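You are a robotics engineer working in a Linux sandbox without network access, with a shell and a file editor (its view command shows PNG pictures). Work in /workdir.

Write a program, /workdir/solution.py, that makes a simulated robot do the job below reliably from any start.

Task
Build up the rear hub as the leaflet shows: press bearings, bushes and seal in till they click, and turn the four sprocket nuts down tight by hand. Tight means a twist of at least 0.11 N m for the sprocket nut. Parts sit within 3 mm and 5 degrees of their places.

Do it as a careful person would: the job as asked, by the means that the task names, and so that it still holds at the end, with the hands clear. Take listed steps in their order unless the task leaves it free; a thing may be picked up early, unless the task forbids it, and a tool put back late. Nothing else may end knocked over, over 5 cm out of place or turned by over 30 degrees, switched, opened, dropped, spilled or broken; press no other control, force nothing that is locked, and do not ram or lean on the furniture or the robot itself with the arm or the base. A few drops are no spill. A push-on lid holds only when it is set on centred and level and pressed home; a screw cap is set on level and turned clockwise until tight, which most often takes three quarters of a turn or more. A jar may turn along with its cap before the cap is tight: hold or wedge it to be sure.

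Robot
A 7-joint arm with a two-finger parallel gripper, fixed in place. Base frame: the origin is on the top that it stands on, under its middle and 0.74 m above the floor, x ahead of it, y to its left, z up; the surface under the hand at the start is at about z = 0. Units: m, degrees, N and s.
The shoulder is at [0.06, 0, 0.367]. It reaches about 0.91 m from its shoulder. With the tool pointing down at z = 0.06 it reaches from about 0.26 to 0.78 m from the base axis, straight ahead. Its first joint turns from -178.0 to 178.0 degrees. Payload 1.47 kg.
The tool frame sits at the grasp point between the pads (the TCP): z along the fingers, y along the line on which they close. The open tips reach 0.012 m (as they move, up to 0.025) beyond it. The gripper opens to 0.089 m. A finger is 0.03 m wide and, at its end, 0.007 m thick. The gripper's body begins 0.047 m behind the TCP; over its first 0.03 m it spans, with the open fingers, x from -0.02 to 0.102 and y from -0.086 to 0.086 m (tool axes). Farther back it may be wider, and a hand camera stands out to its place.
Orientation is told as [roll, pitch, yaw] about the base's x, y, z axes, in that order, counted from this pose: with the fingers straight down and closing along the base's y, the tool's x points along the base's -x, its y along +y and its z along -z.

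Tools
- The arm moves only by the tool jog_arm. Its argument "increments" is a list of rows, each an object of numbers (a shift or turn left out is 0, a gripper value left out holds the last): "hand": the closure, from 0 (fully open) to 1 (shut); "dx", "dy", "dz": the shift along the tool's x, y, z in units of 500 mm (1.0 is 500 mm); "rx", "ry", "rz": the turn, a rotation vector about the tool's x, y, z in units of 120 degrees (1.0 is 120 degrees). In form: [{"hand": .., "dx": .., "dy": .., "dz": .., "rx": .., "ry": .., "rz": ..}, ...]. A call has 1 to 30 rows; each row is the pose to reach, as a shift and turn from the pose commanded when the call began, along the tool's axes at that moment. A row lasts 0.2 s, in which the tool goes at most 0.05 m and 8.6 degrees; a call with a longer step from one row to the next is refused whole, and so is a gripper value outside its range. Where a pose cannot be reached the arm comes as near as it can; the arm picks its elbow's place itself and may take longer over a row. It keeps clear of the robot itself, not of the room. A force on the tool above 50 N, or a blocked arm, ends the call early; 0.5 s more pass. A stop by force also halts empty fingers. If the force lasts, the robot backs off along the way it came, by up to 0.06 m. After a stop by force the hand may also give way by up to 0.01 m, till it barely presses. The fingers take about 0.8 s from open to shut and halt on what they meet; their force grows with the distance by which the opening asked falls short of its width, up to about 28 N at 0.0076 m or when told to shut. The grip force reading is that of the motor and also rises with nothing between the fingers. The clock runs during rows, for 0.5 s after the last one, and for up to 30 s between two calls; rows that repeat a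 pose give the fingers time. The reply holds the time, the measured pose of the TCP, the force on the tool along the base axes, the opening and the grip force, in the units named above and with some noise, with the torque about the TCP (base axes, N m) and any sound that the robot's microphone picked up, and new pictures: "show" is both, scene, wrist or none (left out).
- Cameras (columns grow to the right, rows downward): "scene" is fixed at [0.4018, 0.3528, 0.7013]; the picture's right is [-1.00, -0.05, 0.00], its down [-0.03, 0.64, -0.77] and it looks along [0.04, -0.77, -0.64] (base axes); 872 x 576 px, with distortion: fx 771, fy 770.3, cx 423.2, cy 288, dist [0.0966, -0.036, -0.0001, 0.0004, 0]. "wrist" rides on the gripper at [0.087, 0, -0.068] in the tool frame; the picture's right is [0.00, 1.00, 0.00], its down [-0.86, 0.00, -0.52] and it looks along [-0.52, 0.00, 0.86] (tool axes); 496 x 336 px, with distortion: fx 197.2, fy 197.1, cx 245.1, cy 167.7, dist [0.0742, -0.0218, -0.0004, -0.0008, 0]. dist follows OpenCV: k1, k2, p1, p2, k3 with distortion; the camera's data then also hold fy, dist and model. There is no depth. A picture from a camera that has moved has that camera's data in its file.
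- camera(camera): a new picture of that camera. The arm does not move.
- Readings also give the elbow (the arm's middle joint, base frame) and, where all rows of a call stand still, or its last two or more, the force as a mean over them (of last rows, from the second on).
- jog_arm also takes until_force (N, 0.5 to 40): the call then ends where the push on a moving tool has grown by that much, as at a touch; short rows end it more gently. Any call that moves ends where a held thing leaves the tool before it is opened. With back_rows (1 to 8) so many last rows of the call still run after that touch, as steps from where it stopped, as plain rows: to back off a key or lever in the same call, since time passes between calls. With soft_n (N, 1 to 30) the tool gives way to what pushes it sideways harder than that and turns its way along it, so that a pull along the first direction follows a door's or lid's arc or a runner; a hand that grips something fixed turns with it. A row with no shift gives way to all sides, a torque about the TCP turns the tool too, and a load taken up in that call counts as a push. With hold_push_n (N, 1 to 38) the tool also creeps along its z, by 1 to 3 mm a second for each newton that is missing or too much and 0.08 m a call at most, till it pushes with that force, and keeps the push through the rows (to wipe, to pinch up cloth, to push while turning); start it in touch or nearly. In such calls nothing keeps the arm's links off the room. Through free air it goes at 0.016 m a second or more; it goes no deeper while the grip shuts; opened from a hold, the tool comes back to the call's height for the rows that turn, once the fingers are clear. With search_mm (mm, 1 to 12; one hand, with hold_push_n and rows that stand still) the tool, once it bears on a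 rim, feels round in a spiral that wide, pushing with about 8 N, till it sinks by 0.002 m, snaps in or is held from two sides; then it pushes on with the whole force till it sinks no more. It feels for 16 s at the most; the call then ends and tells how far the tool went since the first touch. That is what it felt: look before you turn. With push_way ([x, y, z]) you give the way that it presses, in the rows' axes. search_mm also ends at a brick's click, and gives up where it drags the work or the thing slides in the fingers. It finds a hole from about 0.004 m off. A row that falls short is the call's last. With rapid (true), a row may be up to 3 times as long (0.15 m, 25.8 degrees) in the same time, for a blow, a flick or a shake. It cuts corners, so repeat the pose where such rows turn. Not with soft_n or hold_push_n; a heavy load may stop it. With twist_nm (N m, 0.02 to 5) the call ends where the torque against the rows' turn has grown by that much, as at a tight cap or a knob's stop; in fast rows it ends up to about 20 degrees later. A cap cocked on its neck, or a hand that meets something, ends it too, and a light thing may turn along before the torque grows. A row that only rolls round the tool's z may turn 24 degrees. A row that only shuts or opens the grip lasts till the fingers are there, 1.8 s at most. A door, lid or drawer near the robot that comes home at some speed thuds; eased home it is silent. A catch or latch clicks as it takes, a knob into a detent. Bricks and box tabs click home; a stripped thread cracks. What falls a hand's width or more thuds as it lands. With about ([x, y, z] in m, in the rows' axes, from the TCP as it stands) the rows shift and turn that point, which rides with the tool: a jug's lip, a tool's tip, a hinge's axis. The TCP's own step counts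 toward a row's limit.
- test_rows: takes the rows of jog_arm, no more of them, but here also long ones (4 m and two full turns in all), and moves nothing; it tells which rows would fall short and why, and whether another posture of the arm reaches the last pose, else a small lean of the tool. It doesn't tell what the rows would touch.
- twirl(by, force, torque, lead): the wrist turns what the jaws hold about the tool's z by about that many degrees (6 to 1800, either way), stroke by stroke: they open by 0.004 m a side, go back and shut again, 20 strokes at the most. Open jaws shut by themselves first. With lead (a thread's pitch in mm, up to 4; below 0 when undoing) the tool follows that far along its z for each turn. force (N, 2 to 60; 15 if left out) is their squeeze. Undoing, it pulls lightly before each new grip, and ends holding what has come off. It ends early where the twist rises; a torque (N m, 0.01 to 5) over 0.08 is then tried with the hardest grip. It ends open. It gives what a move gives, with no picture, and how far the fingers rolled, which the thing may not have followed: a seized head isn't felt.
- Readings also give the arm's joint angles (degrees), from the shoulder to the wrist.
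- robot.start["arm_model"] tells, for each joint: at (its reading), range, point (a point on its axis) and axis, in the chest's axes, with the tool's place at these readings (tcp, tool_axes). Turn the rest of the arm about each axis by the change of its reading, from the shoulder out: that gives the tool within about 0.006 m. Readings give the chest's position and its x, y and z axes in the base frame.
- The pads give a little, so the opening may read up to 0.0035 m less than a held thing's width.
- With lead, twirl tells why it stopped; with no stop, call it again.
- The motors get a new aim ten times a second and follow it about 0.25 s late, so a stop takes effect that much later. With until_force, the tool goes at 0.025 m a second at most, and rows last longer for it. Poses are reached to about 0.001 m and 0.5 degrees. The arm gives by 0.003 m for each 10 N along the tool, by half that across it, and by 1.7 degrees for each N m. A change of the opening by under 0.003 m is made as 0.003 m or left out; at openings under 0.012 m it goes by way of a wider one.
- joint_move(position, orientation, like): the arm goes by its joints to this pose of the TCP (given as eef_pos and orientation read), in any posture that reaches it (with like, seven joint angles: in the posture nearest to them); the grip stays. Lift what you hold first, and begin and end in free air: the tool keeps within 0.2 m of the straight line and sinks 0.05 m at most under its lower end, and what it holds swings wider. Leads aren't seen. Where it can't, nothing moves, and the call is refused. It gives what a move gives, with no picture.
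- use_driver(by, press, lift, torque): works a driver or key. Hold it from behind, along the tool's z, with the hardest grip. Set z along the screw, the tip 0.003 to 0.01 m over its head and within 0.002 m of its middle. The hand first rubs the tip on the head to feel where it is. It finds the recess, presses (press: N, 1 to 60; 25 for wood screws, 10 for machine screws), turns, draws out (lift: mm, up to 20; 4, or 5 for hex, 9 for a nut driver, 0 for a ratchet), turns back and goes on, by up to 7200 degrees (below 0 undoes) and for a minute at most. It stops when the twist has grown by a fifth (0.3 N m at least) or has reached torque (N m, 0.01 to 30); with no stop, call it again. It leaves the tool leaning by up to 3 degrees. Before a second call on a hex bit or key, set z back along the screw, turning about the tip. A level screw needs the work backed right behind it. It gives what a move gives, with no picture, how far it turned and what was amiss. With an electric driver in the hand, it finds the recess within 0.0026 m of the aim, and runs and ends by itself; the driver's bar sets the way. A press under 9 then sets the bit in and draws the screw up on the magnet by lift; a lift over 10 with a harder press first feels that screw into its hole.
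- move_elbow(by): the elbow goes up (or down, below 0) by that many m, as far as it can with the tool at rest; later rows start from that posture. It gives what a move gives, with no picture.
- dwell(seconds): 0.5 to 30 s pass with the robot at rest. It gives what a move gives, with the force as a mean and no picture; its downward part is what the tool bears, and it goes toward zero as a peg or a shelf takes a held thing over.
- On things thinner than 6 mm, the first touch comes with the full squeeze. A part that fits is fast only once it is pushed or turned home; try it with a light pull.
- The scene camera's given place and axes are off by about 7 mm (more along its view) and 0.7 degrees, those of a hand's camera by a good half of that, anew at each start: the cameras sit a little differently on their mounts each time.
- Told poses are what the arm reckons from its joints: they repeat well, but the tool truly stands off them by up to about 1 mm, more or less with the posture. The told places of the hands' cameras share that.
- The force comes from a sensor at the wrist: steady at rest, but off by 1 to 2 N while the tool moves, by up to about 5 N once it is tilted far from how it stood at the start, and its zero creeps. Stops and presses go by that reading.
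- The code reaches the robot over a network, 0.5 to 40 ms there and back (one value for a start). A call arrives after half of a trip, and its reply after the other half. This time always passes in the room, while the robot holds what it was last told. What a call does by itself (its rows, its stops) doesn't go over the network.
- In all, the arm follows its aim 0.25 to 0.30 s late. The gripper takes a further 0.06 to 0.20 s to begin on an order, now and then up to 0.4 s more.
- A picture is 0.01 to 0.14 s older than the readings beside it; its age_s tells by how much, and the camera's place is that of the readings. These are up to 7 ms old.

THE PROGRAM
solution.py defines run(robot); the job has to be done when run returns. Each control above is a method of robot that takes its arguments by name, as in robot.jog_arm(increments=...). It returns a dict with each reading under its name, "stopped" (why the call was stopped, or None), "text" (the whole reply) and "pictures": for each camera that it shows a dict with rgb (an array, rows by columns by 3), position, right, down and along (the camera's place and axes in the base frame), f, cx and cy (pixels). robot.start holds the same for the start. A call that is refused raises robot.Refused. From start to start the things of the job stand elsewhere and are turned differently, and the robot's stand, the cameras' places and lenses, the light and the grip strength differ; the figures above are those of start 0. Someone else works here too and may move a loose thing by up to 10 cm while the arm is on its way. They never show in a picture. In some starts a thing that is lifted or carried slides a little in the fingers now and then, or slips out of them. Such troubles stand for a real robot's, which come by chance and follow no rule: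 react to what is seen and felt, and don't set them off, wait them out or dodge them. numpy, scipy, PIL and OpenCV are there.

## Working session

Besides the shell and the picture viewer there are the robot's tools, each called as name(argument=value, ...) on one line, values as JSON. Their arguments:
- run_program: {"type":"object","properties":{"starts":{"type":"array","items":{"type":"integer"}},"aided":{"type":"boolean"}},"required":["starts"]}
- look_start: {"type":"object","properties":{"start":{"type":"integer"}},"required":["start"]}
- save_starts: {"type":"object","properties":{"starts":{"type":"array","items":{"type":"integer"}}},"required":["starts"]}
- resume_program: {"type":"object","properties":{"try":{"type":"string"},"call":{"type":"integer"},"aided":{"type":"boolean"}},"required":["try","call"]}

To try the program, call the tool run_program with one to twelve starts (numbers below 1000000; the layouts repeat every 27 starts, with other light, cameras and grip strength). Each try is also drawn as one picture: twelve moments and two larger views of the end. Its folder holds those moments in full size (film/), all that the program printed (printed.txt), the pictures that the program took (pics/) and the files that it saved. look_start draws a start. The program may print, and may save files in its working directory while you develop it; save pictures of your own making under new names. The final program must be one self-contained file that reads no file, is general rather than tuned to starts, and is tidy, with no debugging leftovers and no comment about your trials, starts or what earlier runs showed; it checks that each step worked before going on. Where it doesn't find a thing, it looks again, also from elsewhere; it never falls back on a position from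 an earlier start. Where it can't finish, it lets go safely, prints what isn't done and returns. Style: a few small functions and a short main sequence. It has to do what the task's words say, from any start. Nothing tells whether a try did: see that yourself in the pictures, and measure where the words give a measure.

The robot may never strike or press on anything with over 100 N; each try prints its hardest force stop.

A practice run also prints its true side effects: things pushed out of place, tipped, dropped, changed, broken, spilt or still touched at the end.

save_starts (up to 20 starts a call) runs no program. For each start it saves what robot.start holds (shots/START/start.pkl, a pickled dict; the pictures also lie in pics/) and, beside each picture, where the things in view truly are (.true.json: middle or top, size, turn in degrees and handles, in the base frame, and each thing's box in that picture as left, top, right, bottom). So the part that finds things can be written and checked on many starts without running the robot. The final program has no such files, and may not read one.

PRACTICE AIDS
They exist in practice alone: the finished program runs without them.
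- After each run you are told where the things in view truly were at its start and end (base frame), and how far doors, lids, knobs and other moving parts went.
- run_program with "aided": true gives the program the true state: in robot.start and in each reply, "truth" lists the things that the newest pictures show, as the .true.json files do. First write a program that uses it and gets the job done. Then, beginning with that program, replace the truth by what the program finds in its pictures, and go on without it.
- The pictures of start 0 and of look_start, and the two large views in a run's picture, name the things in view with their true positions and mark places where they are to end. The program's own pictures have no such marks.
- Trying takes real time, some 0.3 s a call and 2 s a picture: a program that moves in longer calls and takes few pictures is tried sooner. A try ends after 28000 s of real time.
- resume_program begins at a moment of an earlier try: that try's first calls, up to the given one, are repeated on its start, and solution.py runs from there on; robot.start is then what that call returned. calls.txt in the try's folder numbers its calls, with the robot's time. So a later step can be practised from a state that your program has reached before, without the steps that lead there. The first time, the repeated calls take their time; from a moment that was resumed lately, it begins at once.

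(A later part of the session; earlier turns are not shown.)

run_program(starts=[0,4,6,8,10,11,12,13,17,18,20,29], aided=true)

```text
start 0: the program ran to its end; ended at 45 s after 32 calls; force stops 0; side effects: none; picture: runs/011_start0/film.png
truly, at the start (base frame, m): rear hub middle [0.275, -0.494, 0.056], turned -112.0 degrees; dark spacer tube middle [0.454, -0.332, 0.043], turned 173.0 degrees; sprocket carrier middle [0.132, -0.341, 0.043], turned 137.0 degrees; short axle collar middle [0.577, -0.412, 0.012], turned 92.0 degrees; gold chain sprocket middle [0.468, -0.618, 0.035], turned 137.0 degrees; orange wheel bearing middle [0.287, -0.314, 0.024], turned 137.0 degrees; rubber drive bush middle [0.36, -0.327, 0.028], turned -84.0 degrees; rubber drive bush middle [0.311, -0.244, 0.028], turned 137.0 degrees; rubber drive bush middle [0.364, -0.157, 0.012], turned 127.0 degrees; rubber drive bush middle [0.251, -0.133, 0.028], turned 62.0 degrees; blue carrier bearing middle [0.232, -0.263, 0.025], turned 137.0 degrees; brown dust seal middle [0.14, -0.169, 0.015], turned 94.0 degrees; sprocket nut middle [0.623, -0.54, 0.024], turned 137.0 degrees; sprocket nut middle [0.595, -0.474, 0.024], turned -40.0 degrees; sprocket nut middle [0.539, -0.463, 0.024], turned 137.0 degrees; sprocket nut middle [0.502, -0.447, 0.024], turned 94.0 degrees
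truly, at the end (base frame, m): rear hub middle [0.276, -0.494, 0.056], turned -113.0 degrees; dark spacer tube middle [0.454, -0.332, 0.043], turned 173.0 degrees; sprocket carrier middle [0.132, -0.341, 0.043], turned 137.0 degrees; short axle collar middle [0.577, -0.412, 0.012], turned 92.0 degrees; gold chain sprocket middle [0.468, -0.618, 0.035], turned 137.0 degrees; orange wheel bearing middle [0.287, -0.314, 0.024], turned 137.0 degrees; rubber drive bush middle [0.36, -0.327, 0.028], turned -84.0 degrees; rubber drive bush middle [0.311, -0.244, 0.028], turned 137.0 degrees; rubber drive bush middle [0.364, -0.157, 0.012], turned 127.0 degrees; rubber drive bush middle [0.251, -0.133, 0.028], turned 62.0 degrees; blue carrier bearing middle [0.232, -0.263, 0.025], turned 137.0 degrees; brown dust seal middle [0.14, -0.169, 0.015], turned 94.0 degrees; sprocket nut middle [0.623, -0.54, 0.024], turned 137.0 degrees; sprocket nut middle [0.595, -0.474, 0.024], turned -40.0 degrees; sprocket nut middle [0.539, -0.463, 0.024], turned 137.0 degrees; sprocket nut middle [0.502, -0.447, 0.024], turned 94.0 degrees
total 49.38389325141907 44.8

start 4: the program ran to its end; ended at 36 s after 30 calls; force stops 0; side effects: none; picture: runs/011_start4/film.png
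truly, at the start (base frame, m): rear hub middle [0.358, -0.279, 0.056], turned -45.0 degrees; dark spacer tube middle [0.286, -0.553, 0.011], turned -46.0 degrees; sprocket carrier middle [0.531, -0.416, 0.043], turned -45.0 degrees; short axle collar middle [0.111, -0.368, 0.014], turned 131.0 degrees; gold chain sprocket middle [0.206, -0.127, 0.035], turned -45.0 degrees; orange wheel bearing middle [0.313, -0.415, 0.024], turned 111.0 degrees; rubber drive bush middle [0.3, -0.478, 0.028], turned 38.0 degrees; rubber drive bush middle [0.349, -0.507, 0.028], turned -45.0 degrees; rubber drive bush middle [0.382, -0.573, 0.028], turned 59.0 degrees; rubber drive bush middle [0.451, -0.658, 0.01], turned 180.0 degrees; blue carrier bearing middle [0.429, -0.491, 0.025], turned -45.0 degrees; brown dust seal middle [0.501, -0.563, 0.022], turned 23.0 degrees; sprocket nut middle [0.049, -0.199, 0.024], turned -45.0 degrees; sprocket nut middle [0.057, -0.269, 0.024], turned 173.0 degrees; sprocket nut middle [0.129, -0.279, 0.024], turned -45.0 degrees; sprocket nut middle [0.175, -0.301, 0.024], turned 12.0 degrees
truly, at the end (base frame, m): rear hub middle [0.358, -0.279, 0.056], turned -45.0 degrees; dark spacer tube middle [0.286, -0.553, 0.011], turned -46.0 degrees; sprocket carrier middle [0.531, -0.416, 0.043], turned -45.0 degrees; short axle collar middle [0.111, -0.368, 0.014], turned 131.0 degrees; gold chain sprocket middle [0.206, -0.127, 0.035], turned -45.0 degrees; orange wheel bearing middle [0.313, -0.415, 0.024], turned 111.0 degrees; rubber drive bush middle [0.3, -0.478, 0.028], turned 38.0 degrees; rubber drive bush middle [0.349, -0.507, 0.028], turned -45.0 degrees; rubber drive bush middle [0.382, -0.573, 0.028], turned 59.0 degrees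; rubber drive bush middle [0.451, -0.658, 0.01], turned 180.0 degrees; blue carrier bearing middle [0.429, -0.491, 0.025], turned -45.0 degrees; brown dust seal middle [0.501, -0.563, 0.022], turned 23.0 degrees; sprocket nut middle [0.049, -0.199, 0.024], turned -45.0 degrees; sprocket nut middle [0.057, -0.269, 0.024], turned 173.0 degrees; sprocket nut middle [0.129, -0.279, 0.024], turned -45.0 degrees; sprocket nut middle [0.175, -0.301, 0.024], turned 12.0 degrees
no view sprocket [ 0.206 -0.127  0.038]
total 56.64305257797241 36.1

start 6: the program ran to its end; ended at 40 s after 34 calls; force stops 0; side effects: none; picture: runs/011_start6/film.png
truly, at the start (base frame, m): rear hub middle [0.464, -0.243, 0.056], turned -45.0 degrees; dark spacer tube middle [0.278, -0.286, 0.043], turned 124.0 degrees; sprocket carrier middle [0.637, -0.381, 0.043], turned -45.0 degrees; short axle collar middle [0.383, -0.509, 0.014], turned 140.0 degrees; gold chain sprocket middle [0.312, -0.091, 0.035], turned -45.0 degrees; orange wheel bearing middle [0.482, -0.402, 0.024], turned -45.0 degrees; rubber drive bush middle [0.374, -0.395, 0.028], turned 172.0 degrees; rubber drive bush middle [0.455, -0.472, 0.028], turned -45.0 degrees; rubber drive bush middle [0.463, -0.532, 0.028], turned 87.0 degrees; rubber drive bush middle [0.559, -0.622, 0.014], turned 33.0 degrees; blue carrier bearing middle [0.535, -0.455, 0.025], turned -45.0 degrees; brown dust seal middle [0.653, -0.525, 0.015], turned 165.0 degrees; sprocket nut middle [0.155, -0.163, 0.024], turned -45.0 degrees; sprocket nut middle [0.182, -0.246, 0.024], turned -180.0 degrees; sprocket nut middle [0.202, -0.294, 0.006], turned 51.0 degrees; sprocket nut middle [0.26, -0.354, 0.006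], turned -100.0 degrees
truly, at the end (base frame, m): rear hub middle [0.464, -0.243, 0.056], turned -45.0 degrees; dark spacer tube middle [0.278, -0.286, 0.043], turned 124.0 degrees; sprocket carrier middle [0.637, -0.381, 0.043], turned -45.0 degrees; short axle collar middle [0.383, -0.509, 0.014], turned 140.0 degrees; gold chain sprocket middle [0.312, -0.091, 0.035], turned -45.0 degrees; orange wheel bearing middle [0.482, -0.402, 0.024], turned -45.0 degrees; rubber drive bush middle [0.374, -0.395, 0.028], turned 172.0 degrees; rubber drive bush middle [0.455, -0.472, 0.028], turned -45.0 degrees; rubber drive bush middle [0.463, -0.532, 0.028], turned 87.0 degrees; rubber drive bush middle [0.559, -0.622, 0.014], turned 33.0 degrees; blue carrier bearing middle [0.535, -0.455, 0.025], turned -45.0 degrees; brown dust seal middle [0.653, -0.525, 0.015], turned 165.0 degrees; sprocket nut middle [0.155, -0.163, 0.024], turned -45.0 degrees; sprocket nut middle [0.182, -0.246, 0.024], turned -180.0 degrees; sprocket nut middle [0.202, -0.294, 0.006], turned 51.0 degrees; sprocket nut middle [0.26, -0.354, 0.006], turned -100.0 degrees
total 60.11335873603821 39.8

start 8: the program ran to its end; ended at 39 s after 32 calls; force stops 0; side effects: none; picture: runs/011_start8/film.png
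truly, at the start (base frame, m): rear hub middle [0.479, -0.222, 0.056], turned -46.0 degrees; dark spacer tube middle [0.476, -0.454, 0.043], turned 53.0 degrees; sprocket carrier middle [0.651, -0.361, 0.043], turned -46.0 degrees; short axle collar middle [0.345, -0.344, 0.03], turned -19.0 degrees; gold chain sprocket middle [0.329, -0.068, 0.035], turned -46.0 degrees; orange wheel bearing middle [0.468, -0.371, 0.024], turned 43.0 degrees; rubber drive bush middle [0.4, -0.394, 0.028], turned 92.0 degrees; rubber drive bush middle [0.391, -0.506, 0.012], turned -92.0 degrees; rubber drive bush middle [0.448, -0.549, 0.01], turned -82.0 degrees; rubber drive bush middle [0.591, -0.614, 0.01], turned 68.0 degrees; blue carrier bearing middle [0.547, -0.434, 0.025], turned -46.0 degrees; brown dust seal middle [0.613, -0.483, 0.022], turned 70.0 degrees; sprocket nut middle [0.163, -0.186, 0.024], turned -55.0 degrees; sprocket nut middle [0.211, -0.179, 0.024], turned -46.0 degrees; sprocket nut middle [0.213, -0.237, 0.024], turned 78.0 degrees; sprocket nut middle [0.285, -0.309, 0.024], turned -170.0 degrees
truly, at the end (base frame, m): rear hub middle [0.479, -0.222, 0.056], turned -46.0 degrees; dark spacer tube middle [0.476, -0.454, 0.043], turned 53.0 degrees; sprocket carrier middle [0.651, -0.361, 0.043], turned -46.0 degrees; short axle collar middle [0.345, -0.344, 0.03], turned -19.0 degrees; gold chain sprocket middle [0.329, -0.068, 0.035], turned -46.0 degrees; orange wheel bearing middle [0.468, -0.371, 0.024], turned 43.0 degrees; rubber drive bush middle [0.4, -0.394, 0.028], turned 92.0 degrees; rubber drive bush middle [0.391, -0.506, 0.012], turned -92.0 degrees; rubber drive bush middle [0.448, -0.549, 0.01], turned -82.0 degrees; rubber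 drive bush middle [0.591, -0.614, 0.01], turned 68.0 degrees; blue carrier bearing middle [0.547, -0.434, 0.025], turned -46.0 degrees; sprocket nut middle [0.163, -0.186, 0.024], turned -55.0 degrees; sprocket nut middle [0.211, -0.179, 0.024], turned -46.0 degrees; sprocket nut middle [0.213, -0.237, 0.024], turned 78.0 degrees; sprocket nut middle [0.285, -0.309, 0.024], turned -170.0 degrees; hub parts board middle [0.443, -0.257, 0.016], turned -46.0 degrees
total 52.85353446006775 38.8

start 10: the program ran to its end; ended at 34 s after 30 calls; force stops 0; side effects: none; picture: runs/011_start10/film.png
truly, at the start (base frame, m): rear hub middle [0.407, -0.208, 0.056], turned 63.0 degrees; dark spacer tube middle [0.359, -0.359, 0.043], turned -122.0 degrees; sprocket carrier middle [0.564, -0.383, 0.043], turned -45.0 degrees; short axle collar middle [0.429, -0.518, 0.03], turned 54.0 degrees; gold chain sprocket middle [0.238, -0.094, 0.035], turned -45.0 degrees; orange wheel bearing middle [0.408, -0.405, 0.024], turned -45.0 degrees; rubber drive bush middle [0.338, -0.395, 0.028], turned -125.0 degrees; rubber drive bush middle [0.36, -0.545, 0.012], turned -44.0 degrees; rubber drive bush middle [0.402, -0.551, 0.028], turned -136.0 degrees; rubber drive bush middle [0.534, -0.599, 0.01], turned -145.0 degrees; blue carrier bearing middle [0.461, -0.458, 0.025], turned -45.0 degrees; brown dust seal middle [0.516, -0.513, 0.022], turned -45.0 degrees; sprocket nut middle [0.076, -0.21, 0.024], turned -76.0 degrees; sprocket nut middle [0.14, -0.205, 0.024], turned 145.0 degrees; sprocket nut middle [0.191, -0.251, 0.024], turned -160.0 degrees; sprocket nut middle [0.202, -0.397, 0.006], turned 178.0 degrees
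truly, at the end (base frame, m): rear hub middle [0.407, -0.208, 0.056], turned 63.0 degrees; dark spacer tube middle [0.359, -0.359, 0.043], turned -122.0 degrees; sprocket carrier middle [0.564, -0.383, 0.043], turned -45.0 degrees; short axle collar middle [0.429, -0.518, 0.03], turned 54.0 degrees; gold chain sprocket middle [0.238, -0.094, 0.035], turned -45.0 degrees; orange wheel bearing middle [0.408, -0.405, 0.024], turned -45.0 degrees; rubber drive bush middle [0.338, -0.395, 0.028], turned -125.0 degrees; rubber drive bush middle [0.36, -0.545, 0.012], turned -44.0 degrees; rubber drive bush middle [0.402, -0.551, 0.028], turned -136.0 degrees; rubber drive bush middle [0.534, -0.599, 0.01], turned -145.0 degrees; blue carrier bearing middle [0.461, -0.458, 0.025], turned -45.0 degrees; brown dust seal middle [0.516, -0.513, 0.022], turned -45.0 degrees; sprocket nut middle [0.076, -0.21, 0.024], turned -76.0 degrees; sprocket nut middle [0.14, -0.205, 0.024], turned 145.0 degrees; sprocket nut middle [0.191, -0.251, 0.024], turned -160.0 degrees; sprocket nut middle [0.202, -0.397, 0.006], turned 178.0 degrees
no view sprocket [ 0.238 -0.094  0.038]
total 53.331607818603516 33.6

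start 11: the program ran to its end; ended at 42 s after 34 calls; force stops 0; side effects: none; picture: runs/011_start11/film.png
truly, at the start (base frame, m): rear hub middle [0.303, 0.385, 0.056], turned 49.0 degrees; dark spacer tube middle [0.482, 0.275, 0.043], turned -161.0 degrees; sprocket carrier middle [0.427, 0.568, 0.043], turned 49.0 degrees; short axle collar middle [0.422, 0.153, 0.014], turned -133.0 degrees; gold chain sprocket middle [0.162, 0.223, 0.035], turned 49.0 degrees; orange wheel bearing middle [0.46, 0.415, 0.024], turned 49.0 degrees; rubber drive bush middle [0.452, 0.348, 0.028], turned 171.0 degrees; rubber drive bush middle [0.569, 0.388, 0.028], turned -46.0 degrees; rubber drive bush middle [0.57, 0.439, 0.028], turned 49.0 degrees; rubber drive bush middle [0.696, 0.522, 0.01], turned 36.0 degrees; blue carrier bearing middle [0.509, 0.472, 0.025], turned 49.0 degrees; brown dust seal middle [0.582, 0.578, 0.017], turned 3.0 degrees; sprocket nut middle [0.31, 0.063, 0.009], turned -133.0 degrees; sprocket nut middle [0.298, 0.131, 0.024], turned -101.0 degrees; sprocket nut middle [0.367, 0.145, 0.024], turned 156.0 degrees; sprocket nut middle [0.48, 0.218, 0.006], turned -48.0 degrees
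truly, at the end (base frame, m): rear hub middle [0.303, 0.385, 0.056], turned 49.0 degrees; dark spacer tube middle [0.482, 0.275, 0.043], turned -161.0 degrees; sprocket carrier middle [0.427, 0.568, 0.043], turned 49.0 degrees; short axle collar middle [0.422, 0.153, 0.014], turned -133.0 degrees; gold chain sprocket middle [0.162, 0.223, 0.035], turned 49.0 degrees; orange wheel bearing middle [0.46, 0.415, 0.024], turned 49.0 degrees; rubber drive bush middle [0.452, 0.348, 0.028], turned 171.0 degrees; rubber drive bush middle [0.569, 0.388, 0.028], turned -46.0 degrees; rubber drive bush middle [0.57, 0.439, 0.028], turned 49.0 degrees; rubber drive bush middle [0.696, 0.522, 0.01], turned 36.0 degrees; blue carrier bearing middle [0.509, 0.472, 0.025], turned 49.0 degrees; brown dust seal middle [0.582, 0.578, 0.017], turned 3.0 degrees; sprocket nut middle [0.31, 0.063, 0.009], turned -133.0 degrees; sprocket nut middle [0.298, 0.131, 0.024], turned -101.0 degrees; sprocket nut middle [0.367, 0.145, 0.024], turned 156.0 degrees; sprocket nut middle [0.48, 0.218, 0.006], turned -48.0 degrees
no view sprocket [0.162 0.223 0.038]
total 66.2110755443573 42.3

start 12: the program ran to its end; ended at 44 s after 36 calls; force stops 0; side effects: none; picture: runs/011_start12/film.png
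truly, at the start (base frame, m): rear hub middle [0.522, 0.04, 0.056], turned -96.0 degrees; dark spacer tube middle [0.617, -0.112, 0.043], turned 38.0 degrees; sprocket carrier middle [0.764, 0.034, 0.043], turned 1.0 degrees; short axle collar middle [0.554, -0.223, 0.014], turned 5.0 degrees; gold chain sprocket middle [0.33, -0.001, 0.035], turned 1.0 degrees; orange wheel bearing middle [0.672, -0.093, 0.024], turned 1.0 degrees; rubber drive bush middle [0.605, -0.249, 0.01], turned 147.0 degrees; rubber drive bush middle [0.71, -0.217, 0.01], turned -64.0 degrees; rubber drive bush middle [0.731, -0.163, 0.028], turned -120.0 degrees; rubber drive bush middle [0.843, -0.238, 0.01], turned -51.0 degrees; blue carrier bearing middle [0.747, -0.091, 0.025], turned 1.0 degrees; brown dust seal middle [0.865, -0.077, 0.022], turned -50.0 degrees; sprocket nut middle [0.274, -0.164, 0.024], turned 1.0 degrees; sprocket nut middle [0.343, -0.221, 0.006], turned -97.0 degrees; sprocket nut middle [0.411, -0.191, 0.024], turned -121.0 degrees; sprocket nut middle [0.504, -0.213, 0.009], turned -178.0 degrees
truly, at the end (base frame, m): rear hub middle [0.522, 0.04, 0.056], turned -96.0 degrees; dark spacer tube middle [0.617, -0.112, 0.043], turned 38.0 degrees; sprocket carrier middle [0.764, 0.034, 0.043], turned 1.0 degrees; short axle collar middle [0.554, -0.223, 0.014], turned 5.0 degrees; gold chain sprocket middle [0.33, -0.001, 0.035], turned 1.0 degrees; orange wheel bearing middle [0.672, -0.093, 0.024], turned 1.0 degrees; rubber drive bush middle [0.605, -0.249, 0.01], turned 147.0 degrees; rubber drive bush middle [0.71, -0.217, 0.01], turned -64.0 degrees; rubber drive bush middle [0.731, -0.163, 0.028], turned -120.0 degrees; rubber drive bush middle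 [0.843, -0.238, 0.01], turned -51.0 degrees; blue carrier bearing middle [0.747, -0.091, 0.025], turned 1.0 degrees; brown dust seal middle [0.865, -0.077, 0.022], turned -50.0 degrees; sprocket nut middle [0.274, -0.164, 0.024], turned 1.0 degrees; sprocket nut middle [0.343, -0.221, 0.006], turned -97.0 degrees; sprocket nut middle [0.411, -0.191, 0.024], turned -121.0 degrees; sprocket nut middle [0.504, -0.213, 0.009], turned -178.0 degrees
total 65.76828217506409 44.4

start 13: the program ran to its end; ended at 34 s after 30 calls; force stops 0; side effects: none; picture: runs/011_start13/film.png
truly, at the start (base frame, m): rear hub middle [0.388, -0.318, 0.056], turned 51.0 degrees; dark spacer tube middle [0.168, -0.419, 0.043], turned -178.0 degrees; sprocket carrier middle [0.491, -0.452, 0.043], turned -46.0 degrees; short axle collar middle [0.196, -0.47, 0.03], turned 143.0 degrees; gold chain sprocket middle [0.17, -0.157, 0.035], turned -46.0 degrees; orange wheel bearing middle [0.295, -0.478, 0.024], turned 132.0 degrees; rubber drive bush middle [0.242, -0.492, 0.028], turned 41.0 degrees; rubber drive bush middle [0.307, -0.54, 0.028], turned -46.0 degrees; rubber drive bush middle [0.321, -0.581, 0.028], turned -54.0 degrees; rubber drive bush middle [0.405, -0.672, 0.028], turned 3.0 degrees; blue carrier bearing middle [0.387, -0.525, 0.025], turned -46.0 degrees; brown dust seal middle [0.513, -0.586, 0.015], turned -91.0 degrees; sprocket nut middle [-0.017, -0.276, 0.009], turned 131.0 degrees; sprocket nut middle [0.052, -0.268, 0.024], turned -46.0 degrees; sprocket nut middle [0.091, -0.309, 0.024], turned -46.0 degrees; sprocket nut middle [0.107, -0.374, 0.024], turned 102.0 degrees
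truly, at the end (base frame, m): rear hub middle [0.388, -0.318, 0.056], turned 51.0 degrees; dark spacer tube middle [0.168, -0.419, 0.043], turned -178.0 degrees; sprocket carrier middle [0.491, -0.452, 0.043], turned -46.0 degrees; short axle collar middle [0.196, -0.47, 0.03], turned 143.0 degrees; gold chain sprocket middle [0.17, -0.157, 0.035], turned -46.0 degrees; orange wheel bearing middle [0.295, -0.478, 0.024], turned 132.0 degrees; rubber drive bush middle [0.242, -0.492, 0.028], turned 41.0 degrees; rubber drive bush middle [0.307, -0.54, 0.028], turned -46.0 degrees; rubber drive bush middle [0.321, -0.581, 0.028], turned -54.0 degrees; rubber drive bush middle [0.405, -0.672, 0.028], turned 3.0 degrees; blue carrier bearing middle [0.387, -0.525, 0.025], turned -46.0 degrees; sprocket nut middle [-0.017, -0.276, 0.009], turned 131.0 degrees; sprocket nut middle [0.052, -0.268, 0.024], turned -46.0 degrees; sprocket nut middle [0.091, -0.309, 0.024], turned -46.0 degrees; sprocket nut middle [0.107, -0.374, 0.024], turned 102.0 degrees; hub parts board middle [0.284, -0.347, 0.016], turned -46.0 degrees
no view sprocket [ 0.17  -0.157  0.038]
total 53.853193044662476 33.9

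start 17: the program ran to its end; ended at 34 s after 30 calls; force stops 0; side effects: none; picture: runs/011_start17/film.png
truly, at the start (base frame, m): rear hub middle [0.393, -0.314, 0.056], turned -45.0 degrees; dark spacer tube middle [0.439, -0.583, 0.043], turned -178.0 degrees; sprocket carrier middle [0.566, -0.452, 0.043], turned -45.0 degrees; short axle collar middle [0.31, -0.523, 0.03], turned 48.0 degrees; gold chain sprocket middle [0.241, -0.162, 0.035], turned -45.0 degrees; orange wheel bearing middle [0.411, -0.473, 0.024], turned -45.0 degrees; rubber drive bush middle [0.346, -0.465, 0.028], turned -81.0 degrees; rubber drive bush middle [0.368, -0.528, 0.028], turned 127.0 degrees; rubber drive bush middle [0.392, -0.606, 0.028], turned -104.0 degrees; rubber drive bush middle [0.513, -0.67, 0.01], turned 35.0 degrees; blue carrier bearing middle [0.464, -0.526, 0.025], turned -45.0 degrees; brown dust seal middle [0.547, -0.592, 0.022], turned -78.0 degrees; sprocket nut middle [0.052, -0.28, 0.009], turned -84.0 degrees; sprocket nut middle [0.167, -0.307, 0.024], turned 21.0 degrees; sprocket nut middle [0.115, -0.381, 0.006], turned -108.0 degrees; sprocket nut middle [0.205, -0.355, 0.024], turned -45.0 degrees
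truly, at the end (base frame, m): rear hub middle [0.393, -0.314, 0.056], turned -45.0 degrees; dark spacer tube middle [0.439, -0.583, 0.043], turned -178.0 degrees; short axle collar middle [0.31, -0.523, 0.03], turned 48.0 degrees; gold chain sprocket middle [0.241, -0.162, 0.035], turned -45.0 degrees; orange wheel bearing middle [0.411, -0.473, 0.024], turned -45.0 degrees; rubber drive bush middle [0.346, -0.465, 0.028], turned -81.0 degrees; rubber drive bush middle [0.368, -0.528, 0.028], turned 127.0 degrees; rubber drive bush middle [0.392, -0.606, 0.028], turned -104.0 degrees; rubber drive bush middle [0.513, -0.67, 0.01], turned 35.0 degrees; blue carrier bearing middle [0.464, -0.526, 0.025], turned -45.0 degrees; brown dust seal middle [0.547, -0.592, 0.022], turned -78.0 degrees; sprocket nut middle [0.052, -0.28, 0.009], turned -84.0 degrees; sprocket nut middle [0.167, -0.307, 0.024], turned 21.0 degrees; sprocket nut middle [0.115, -0.381, 0.006], turned -108.0 degrees; sprocket nut middle [0.205, -0.355, 0.024], turned -45.0 degrees; hub parts board middle [0.358, -0.349, 0.016], turned -45.0 degrees
no view sprocket [ 0.241 -0.162  0.038]
total 52.558759689331055 34.3

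start 18: the program ran to its end; ended at 39 s after 32 calls; force stops 0; side effects: none; picture: runs/011_start18/film.png
truly, at the start (base frame, m): rear hub middle [0.432, -0.335, 0.056], turned -43.0 degrees; dark spacer tube middle [0.228, -0.403, 0.043], turned -156.0 degrees; sprocket carrier middle [0.61, -0.467, 0.043], turned -43.0 degrees; short axle collar middle [0.143, -0.401, 0.014], turned -42.0 degrees; gold chain sprocket middle [0.275, -0.189, 0.035], turned -43.0 degrees; orange wheel bearing middle [0.396, -0.459, 0.024], turned 50.0 degrees; rubber drive bush middle [0.3, -0.525, 0.01], turned -112.0 degrees; rubber drive bush middle [0.354, -0.542, 0.028], turned -138.0 degrees; rubber drive bush middle [0.474, -0.583, 0.028], turned -62.0 degrees; rubber drive bush middle [0.544, -0.679, 0.028], turned -57.0 degrees; blue carrier bearing middle [0.51, -0.545, 0.025], turned -43.0 degrees; brown dust seal middle [0.596, -0.636, 0.019], turned -170.0 degrees; sprocket nut middle [0.12, -0.266, 0.024], turned -43.0 degrees; sprocket nut middle [0.164, -0.327, 0.024], turned 33.0 degrees; sprocket nut middle [0.204, -0.344, 0.024], turned -43.0 degrees; sprocket nut middle [0.256, -0.45, 0.024], turned 115.0 degrees
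truly, at the end (base frame, m): rear hub middle [0.432, -0.335, 0.056], turned -43.0 degrees; dark spacer tube middle [0.228, -0.403, 0.043], turned -156.0 degrees; sprocket carrier middle [0.61, -0.467, 0.043], turned -43.0 degrees; short axle collar middle [0.143, -0.401, 0.014], turned -42.0 degrees; gold chain sprocket middle [0.275, -0.189, 0.035], turned -43.0 degrees; orange wheel bearing middle [0.396, -0.459, 0.024], turned 50.0 degrees; rubber drive bush middle [0.3, -0.525, 0.01], turned -112.0 degrees; rubber drive bush middle [0.354, -0.542, 0.028], turned -138.0 degrees; rubber drive bush middle [0.474, -0.583, 0.028], turned -62.0 degrees; rubber drive bush middle [0.544, -0.679, 0.028], turned -57.0 degrees; blue carrier bearing middle [0.51, -0.545, 0.025], turned -43.0 degrees; brown dust seal middle [0.596, -0.636, 0.019], turned -170.0 degrees; sprocket nut middle [0.12, -0.266, 0.024], turned -43.0 degrees; sprocket nut middle [0.164, -0.327, 0.024], turned 33.0 degrees; sprocket nut middle [0.204, -0.344, 0.024], turned -43.0 degrees; sprocket nut middle [0.256, -0.45, 0.024], turned 115.0 degrees
total 50.452924966812134 38.5

start 20: the program ran to its end; ended at 37 s after 32 calls; force stops 0; side effects: none; picture: runs/011_start20/film.png
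truly, at the start (base frame, m): rear hub middle [0.483, 0.087, 0.056], turned -86.0 degrees; dark spacer tube middle [0.567, -0.027, 0.043], turned -20.0 degrees; sprocket carrier middle [0.72, 0.081, 0.043], turned 0.0 degrees; short axle collar middle [0.668, -0.179, 0.014], turned 2.0 degrees; gold chain sprocket middle [0.285, 0.056, 0.035], turned 0.0 degrees; orange wheel bearing middle [0.625, -0.044, 0.024], turned 0.0 degrees; rubber drive bush middle [0.515, -0.139, 0.028], turned 75.0 degrees; rubber drive bush middle [0.568, -0.088, 0.028], turned 32.0 degrees; rubber drive bush middle [0.715, -0.112, 0.028], turned 0.0 degrees; rubber drive bush middle [0.759, -0.193, 0.01], turned 178.0 degrees; blue carrier bearing middle [0.7, -0.044, 0.025], turned 0.0 degrees; brown dust seal middle [0.796, -0.024, 0.022], turned -167.0 degrees; sprocket nut middle [0.225, -0.106, 0.024], turned 0.0 degrees; sprocket nut middle [0.339, -0.11, 0.024], turned -34.0 degrees; sprocket nut middle [0.365, -0.163, 0.009], turned -176.0 degrees; sprocket nut middle [0.377, -0.105, 0.024], turned 94.0 degrees
truly, at the end (base frame, m): rear hub middle [0.483, 0.087, 0.056], turned -86.0 degrees; dark spacer tube middle [0.567, -0.027, 0.043], turned -20.0 degrees; sprocket carrier middle [0.72, 0.081, 0.043], turned 0.0 degrees; short axle collar middle [0.668, -0.179, 0.014], turned 2.0 degrees; gold chain sprocket middle [0.285, 0.056, 0.035], turned 0.0 degrees; orange wheel bearing middle [0.625, -0.044, 0.024], turned 0.0 degrees; rubber drive bush middle [0.515, -0.139, 0.028], turned 75.0 degrees; rubber drive bush middle [0.568, -0.088, 0.028], turned 32.0 degrees; rubber drive bush middle [0.715, -0.112, 0.028], turned 0.0 degrees; rubber drive bush middle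 [0.759, -0.193, 0.01], turned 178.0 degrees; blue carrier bearing middle [0.7, -0.044, 0.025], turned 0.0 degrees; brown dust seal middle [0.796, -0.024, 0.022], turned -167.0 degrees; sprocket nut middle [0.225, -0.106, 0.024], turned 0.0 degrees; sprocket nut middle [0.339, -0.11, 0.024], turned -34.0 degrees; sprocket nut middle [0.365, -0.163, 0.009], turned -176.0 degrees; sprocket nut middle [0.377, -0.105, 0.024], turned 94.0 degrees
no view sprocket [0.285 0.056 0.038]
total 58.71225881576538 37.3

start 29: the program ran to its end; ended at 37 s after 30 calls; force stops 0; side effects: none; picture: runs/011_start29/film.png
truly, at the start (base frame, m): rear hub middle [0.311, -0.47, 0.056], turned 135.0 degrees; dark spacer tube middle [0.363, -0.261, 0.043], turned 35.0 degrees; sprocket carrier middle [0.138, -0.332, 0.043], turned 135.0 degrees; short axle collar middle [0.602, -0.468, 0.03], turned -78.0 degrees; gold chain sprocket middle [0.463, -0.622, 0.035], turned 135.0 degrees; orange wheel bearing middle [0.294, -0.311, 0.024], turned 135.0 degrees; rubber drive bush middle [0.358, -0.316, 0.028], turned 29.0 degrees; rubber drive bush middle [0.321, -0.242, 0.028], turned 135.0 degrees; rubber drive bush middle [0.33, -0.17, 0.014], turned -141.0 degrees; rubber drive bush middle [0.173, -0.097, 0.012], turned -59.0 degrees; blue carrier bearing middle [0.241, -0.258, 0.025], turned 135.0 degrees; brown dust seal middle [0.157, -0.182, 0.022], turned -158.0 degrees; sprocket nut middle [0.62, -0.55, 0.024], turned 135.0 degrees; sprocket nut middle [0.58, -0.51, 0.024], turned 135.0 degrees; sprocket nut middle [0.552, -0.482, 0.024], turned -162.0 degrees; sprocket nut middle [0.465, -0.38, 0.024], turned -35.0 degrees
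truly, at the end (base frame, m): rear hub middle [0.311, -0.47, 0.056], turned 135.0 degrees; dark spacer tube middle [0.363, -0.261, 0.043], turned 35.0 degrees; sprocket carrier middle [0.138, -0.332, 0.043], turned 135.0 degrees; short axle collar middle [0.602, -0.468, 0.03], turned -78.0 degrees; gold chain sprocket middle [0.463, -0.622, 0.035], turned 135.0 degrees; orange wheel bearing middle [0.294, -0.311, 0.024], turned 135.0 degrees; rubber drive bush middle [0.358, -0.316, 0.028], turned 29.0 degrees; rubber drive bush middle [0.321, -0.242, 0.028], turned 135.0 degrees; rubber drive bush middle [0.33, -0.17, 0.014], turned -141.0 degrees; rubber drive bush middle [0.173, -0.097, 0.012], turned -59.0 degrees; blue carrier bearing middle [0.241, -0.258, 0.025], turned 135.0 degrees; brown dust seal middle [0.157, -0.182, 0.022], turned -158.0 degrees; sprocket nut middle [0.62, -0.55, 0.024], turned 135.0 degrees; sprocket nut middle [0.58, -0.51, 0.024], turned 135.0 degrees; sprocket nut middle [0.552, -0.482, 0.024], turned -162.0 degrees; sprocket nut middle [0.465, -0.38, 0.024], turned -35.0 degrees
no view near rubber drive bush [ 0.173 -0.097  0.012]
total 43.68980646133423 36.9
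```

```bash
cd /workdir; for d in $(ls -d runs/* | tail -12); do echo $d $(stat -c '%y' $d/solution.py $d/printed.txt | cut -c12-19); done
```

```text
runs/011_start0 19:51:56 19:52:46
runs/011_start10 19:51:18 19:52:12
runs/011_start11 19:50:54 19:52:01
runs/011_start12 19:50:51 19:51:58
runs/011_start13 19:50:54 19:51:48
runs/011_start17 19:51:22 19:52:16
runs/011_start18 19:51:53 19:52:44
runs/011_start20 19:50:54 19:51:53
runs/011_start29 19:51:51 19:52:35
runs/011_start4 19:51:20 19:52:17
runs/011_start6 19:51:20 19:52:21
runs/011_start8 19:51:53 19:52:47
```

```bash
cd /workdir; ls dev runs shots | head -100; cat dev/base.py dev/kin.py
```

```text
dev:
base.py
ex1.py
ex2.py
ex3.py
ex4.py
ex5.py
fitgeo.py
kin.py
mont.py
topv.py

runs:
002_start1
004_start9
005_start9
006_start9
007_start1
007_start2
007_start3
007_start5
008_start9
009_start9
010_start9
011_start0
011_start10
011_start11
011_start12
011_start13
011_start17
011_start18
011_start20
011_start29
011_start4
011_start6
011_start8

shots:
0
1
10
11
12
13
14
15
16
17
18
19
2
20
21
22
23
24
25
26
27
28
29
3
30
31
32
33
34
35
36
37
38
39
4
5
6
7
8
9
import numpy as np, cv2, pickle
from scipy.spatial.transform import Rotation as Rot
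R0=np.diag([-1.,1.,-1.])
Z=np.array([0,0,1.])
def rot(axis,deg): return Rot.from_rotvec(np.radians(deg)*np.asarray(axis,float)/np.linalg.norm(axis)).as_matrix()
def down(xdir,tilt=0):
    """tool x toward azimuth xdir, fingers leaning toward that side by tilt"""
    return rot(Z,xdir+180)@R0@rot([0,1,0],tilt)
def azim(p): return np.degrees(np.arctan2(p[1],p[0]-0.06))
class Arm:
    def __init__(s,robot):
        s.r=robot; s.n=0; s.take(robot.start); s.shots=[]
    def take(s,o):
        s.o=o; s.p=np.array(o['eef_pos']); s.R=Rot.from_euler('xyz',o['orientation'],degrees=True).as_matrix()@R0
        s.q=np.array(o['joint angles']); return o
    def move(s,p=None,R=None,hand=None,step=0.045,turn=8,hold=0,**kw):
        p=s.p if p is None else np.asarray(p,float); R=s.R if R is None else R
        while True:
            d=s.R.T@(p-s.p); w=Rot.from_matrix(s.R.T@R).as_rotvec(degrees=True)
            n=int(max(1,np.ceil(np.linalg.norm(d)/step),np.ceil(np.linalg.norm(w)/turn)))
            rows=[]
            for i in range(1,min(n,30-hold)+1):
                r=dict(zip(('dx','dy','dz','rx','ry','rz'),map(float,np.r_[d*i/n/0.5,w*i/n/120])))
                if hand is not None: r['hand']=hand
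                rows.append(r)
            last=n<=30-hold
            if last: rows+= [rows[-1]]*hold
            o=s.take(s.r.jog_arm(increments=rows,**kw))
            if last or o['stopped']: return o
    def jmove(s,p,R,like=None):
        e=Rot.from_matrix(R@R0).as_euler('xyz',degrees=True)
        kw={} if like is None else dict(like=[float(x) for x in like])
        return s.take(s.r.joint_move(position=[float(x) for x in p],orientation=[float(x) for x in e],**kw))
    def grip(s,h,n=1):
        return s.take(s.r.jog_arm(increments=[{'hand':float(h)}]*n))
    def shot(s,cam='wrist',tag=''):
        o=s.r.camera(camera=cam); pic=dict(o['pictures'][cam]); pic.update(tag=tag,p=s.p,R=s.R,truth=o.get('truth'),width=s.o['width'],cam=cam); s.shots.append(pic); return pic
    def save(s): pickle.dump(s.shots,open('shots.pkl','wb'))
    def say(s,t=''): 
        o=s.o; print(t,'p',o['eef_pos'],'o',o['orientation'],'F',o['force'],'M',o['moment'],'w',o['width'],o['finger_force'],'q',o['joint angles'],'t',o['time'],o['stopped'])
def things(o,name): return [t for t in o['truth'] if name in t['name']]
CAM=np.array([0.087,0,-0.068]); ALONG=np.array([-0.5173,0,0.8558])
def view(a,c,xdir,tilt,dist):
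    R=down(xdir,tilt); p=np.asarray(c)-R@(CAM+dist*ALONG); return p,R
class Kin:
    def __init__(s,start):
        m=start['arm_model']; o=np.array(start['chest position'])
        s.at=np.array(m['at']); s.P=np.array(m['point'])+o; s.A=np.array(m['axis']); s.A/=np.linalg.norm(s.A,axis=1)[:,None]
        s.tcp=np.array(m['tcp'])+o; s.R=np.array(m['tool_axes']).T; s.rng=np.array(m['range'])
    def fk(s,q):
        Rs=Rot.from_rotvec(s.A*np.radians(q-s.at)[:,None]).as_matrix()
        R=np.eye(3); t=np.zeros(3); P=[];A=[]
        for i in range(7):
            P.append(R@s.P[i]+t); A.append(R@s.A[i])
            t=t+R@(s.P[i]-Rs[i]@s.P[i]); R=R@Rs[i]
        return R@s.tcp+t,R@s.R,np.array(P),np.array(A)
    def ik(s,p,R,q=None):
        az=azim(p)
        if q is None:
            q=np.array([az,20,0,115,0,45,0.]); q[6]=(az-np.degrees(np.arctan2(R[1,1],R[0,1]))-90+180)%360-180
        q=np.array(q,float); W=np.array([1,1,.4,1,.6,1,1])
        for i in range(60):
            c,C,P,A=s.fk(q); e=np.r_[p-c,0.3*Rot.from_matrix(R@C.T).as_rotvec()]
            if np.linalg.norm(e)<2e-4: return q
            J=np.r_[np.cross(A,c-P).T,0.3*A.T]*W
            d=W*(J.T@np.linalg.solve(J@J.T+(1e-5+0.1*e@e)*np.eye(6),e))
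            q=np.clip(q+np.degrees(d),s.rng[:,0]+3,s.rng[:,1]-3)
        return None
def tip(w): return -0.030+np.sqrt(0.055**2-(w/2-0.0089)**2)
def H(w): return float(np.clip(1-w/0.0888,0,1))
def extra(o): return ' | '.join(l[:110] for l in o['text'].split('\n') if not l.startswith(('joints allow','stops so far','stopped in row','mean force')) and l.split(':')[0] not in ('time','eef_pos','orientation','force','moment','width','finger_force','joint angles','elbow','chest position','chest axes'))
def say(a,t):
    o=a.o; print(t,o['eef_pos'],'F',o['force'],'M',o['moment'],'w',o['width'],o['finger_force'],'t',o['time'],(o['stopped'] or '')[11:45],extra(o))
def go(a,p,R,zs=0.17):
    if a.p[2]<zs-0.01: a.move(np.r_[a.p[:2],zs])
    q=a.k.ik(np.r_[p[:2],zs],R)
    a.jmove(np.r_[p[:2],zs],R,q)
    if q is None or abs(a.q-q).max()>10: print('posture',q,a.q)
    a.move(p,R); a.move(p,R)
def tr(a,name,near=None):
    T=things({'truth':a.shot('scene')['truth']},name)
    if near is not None: T=[min(T,key=lambda t:np.linalg.norm(np.array(t['centre'][:2])-near[:2]))]
    print('   truth',[(t['centre'],t['yaw'],t['tilt']) for t in T]); return T
```

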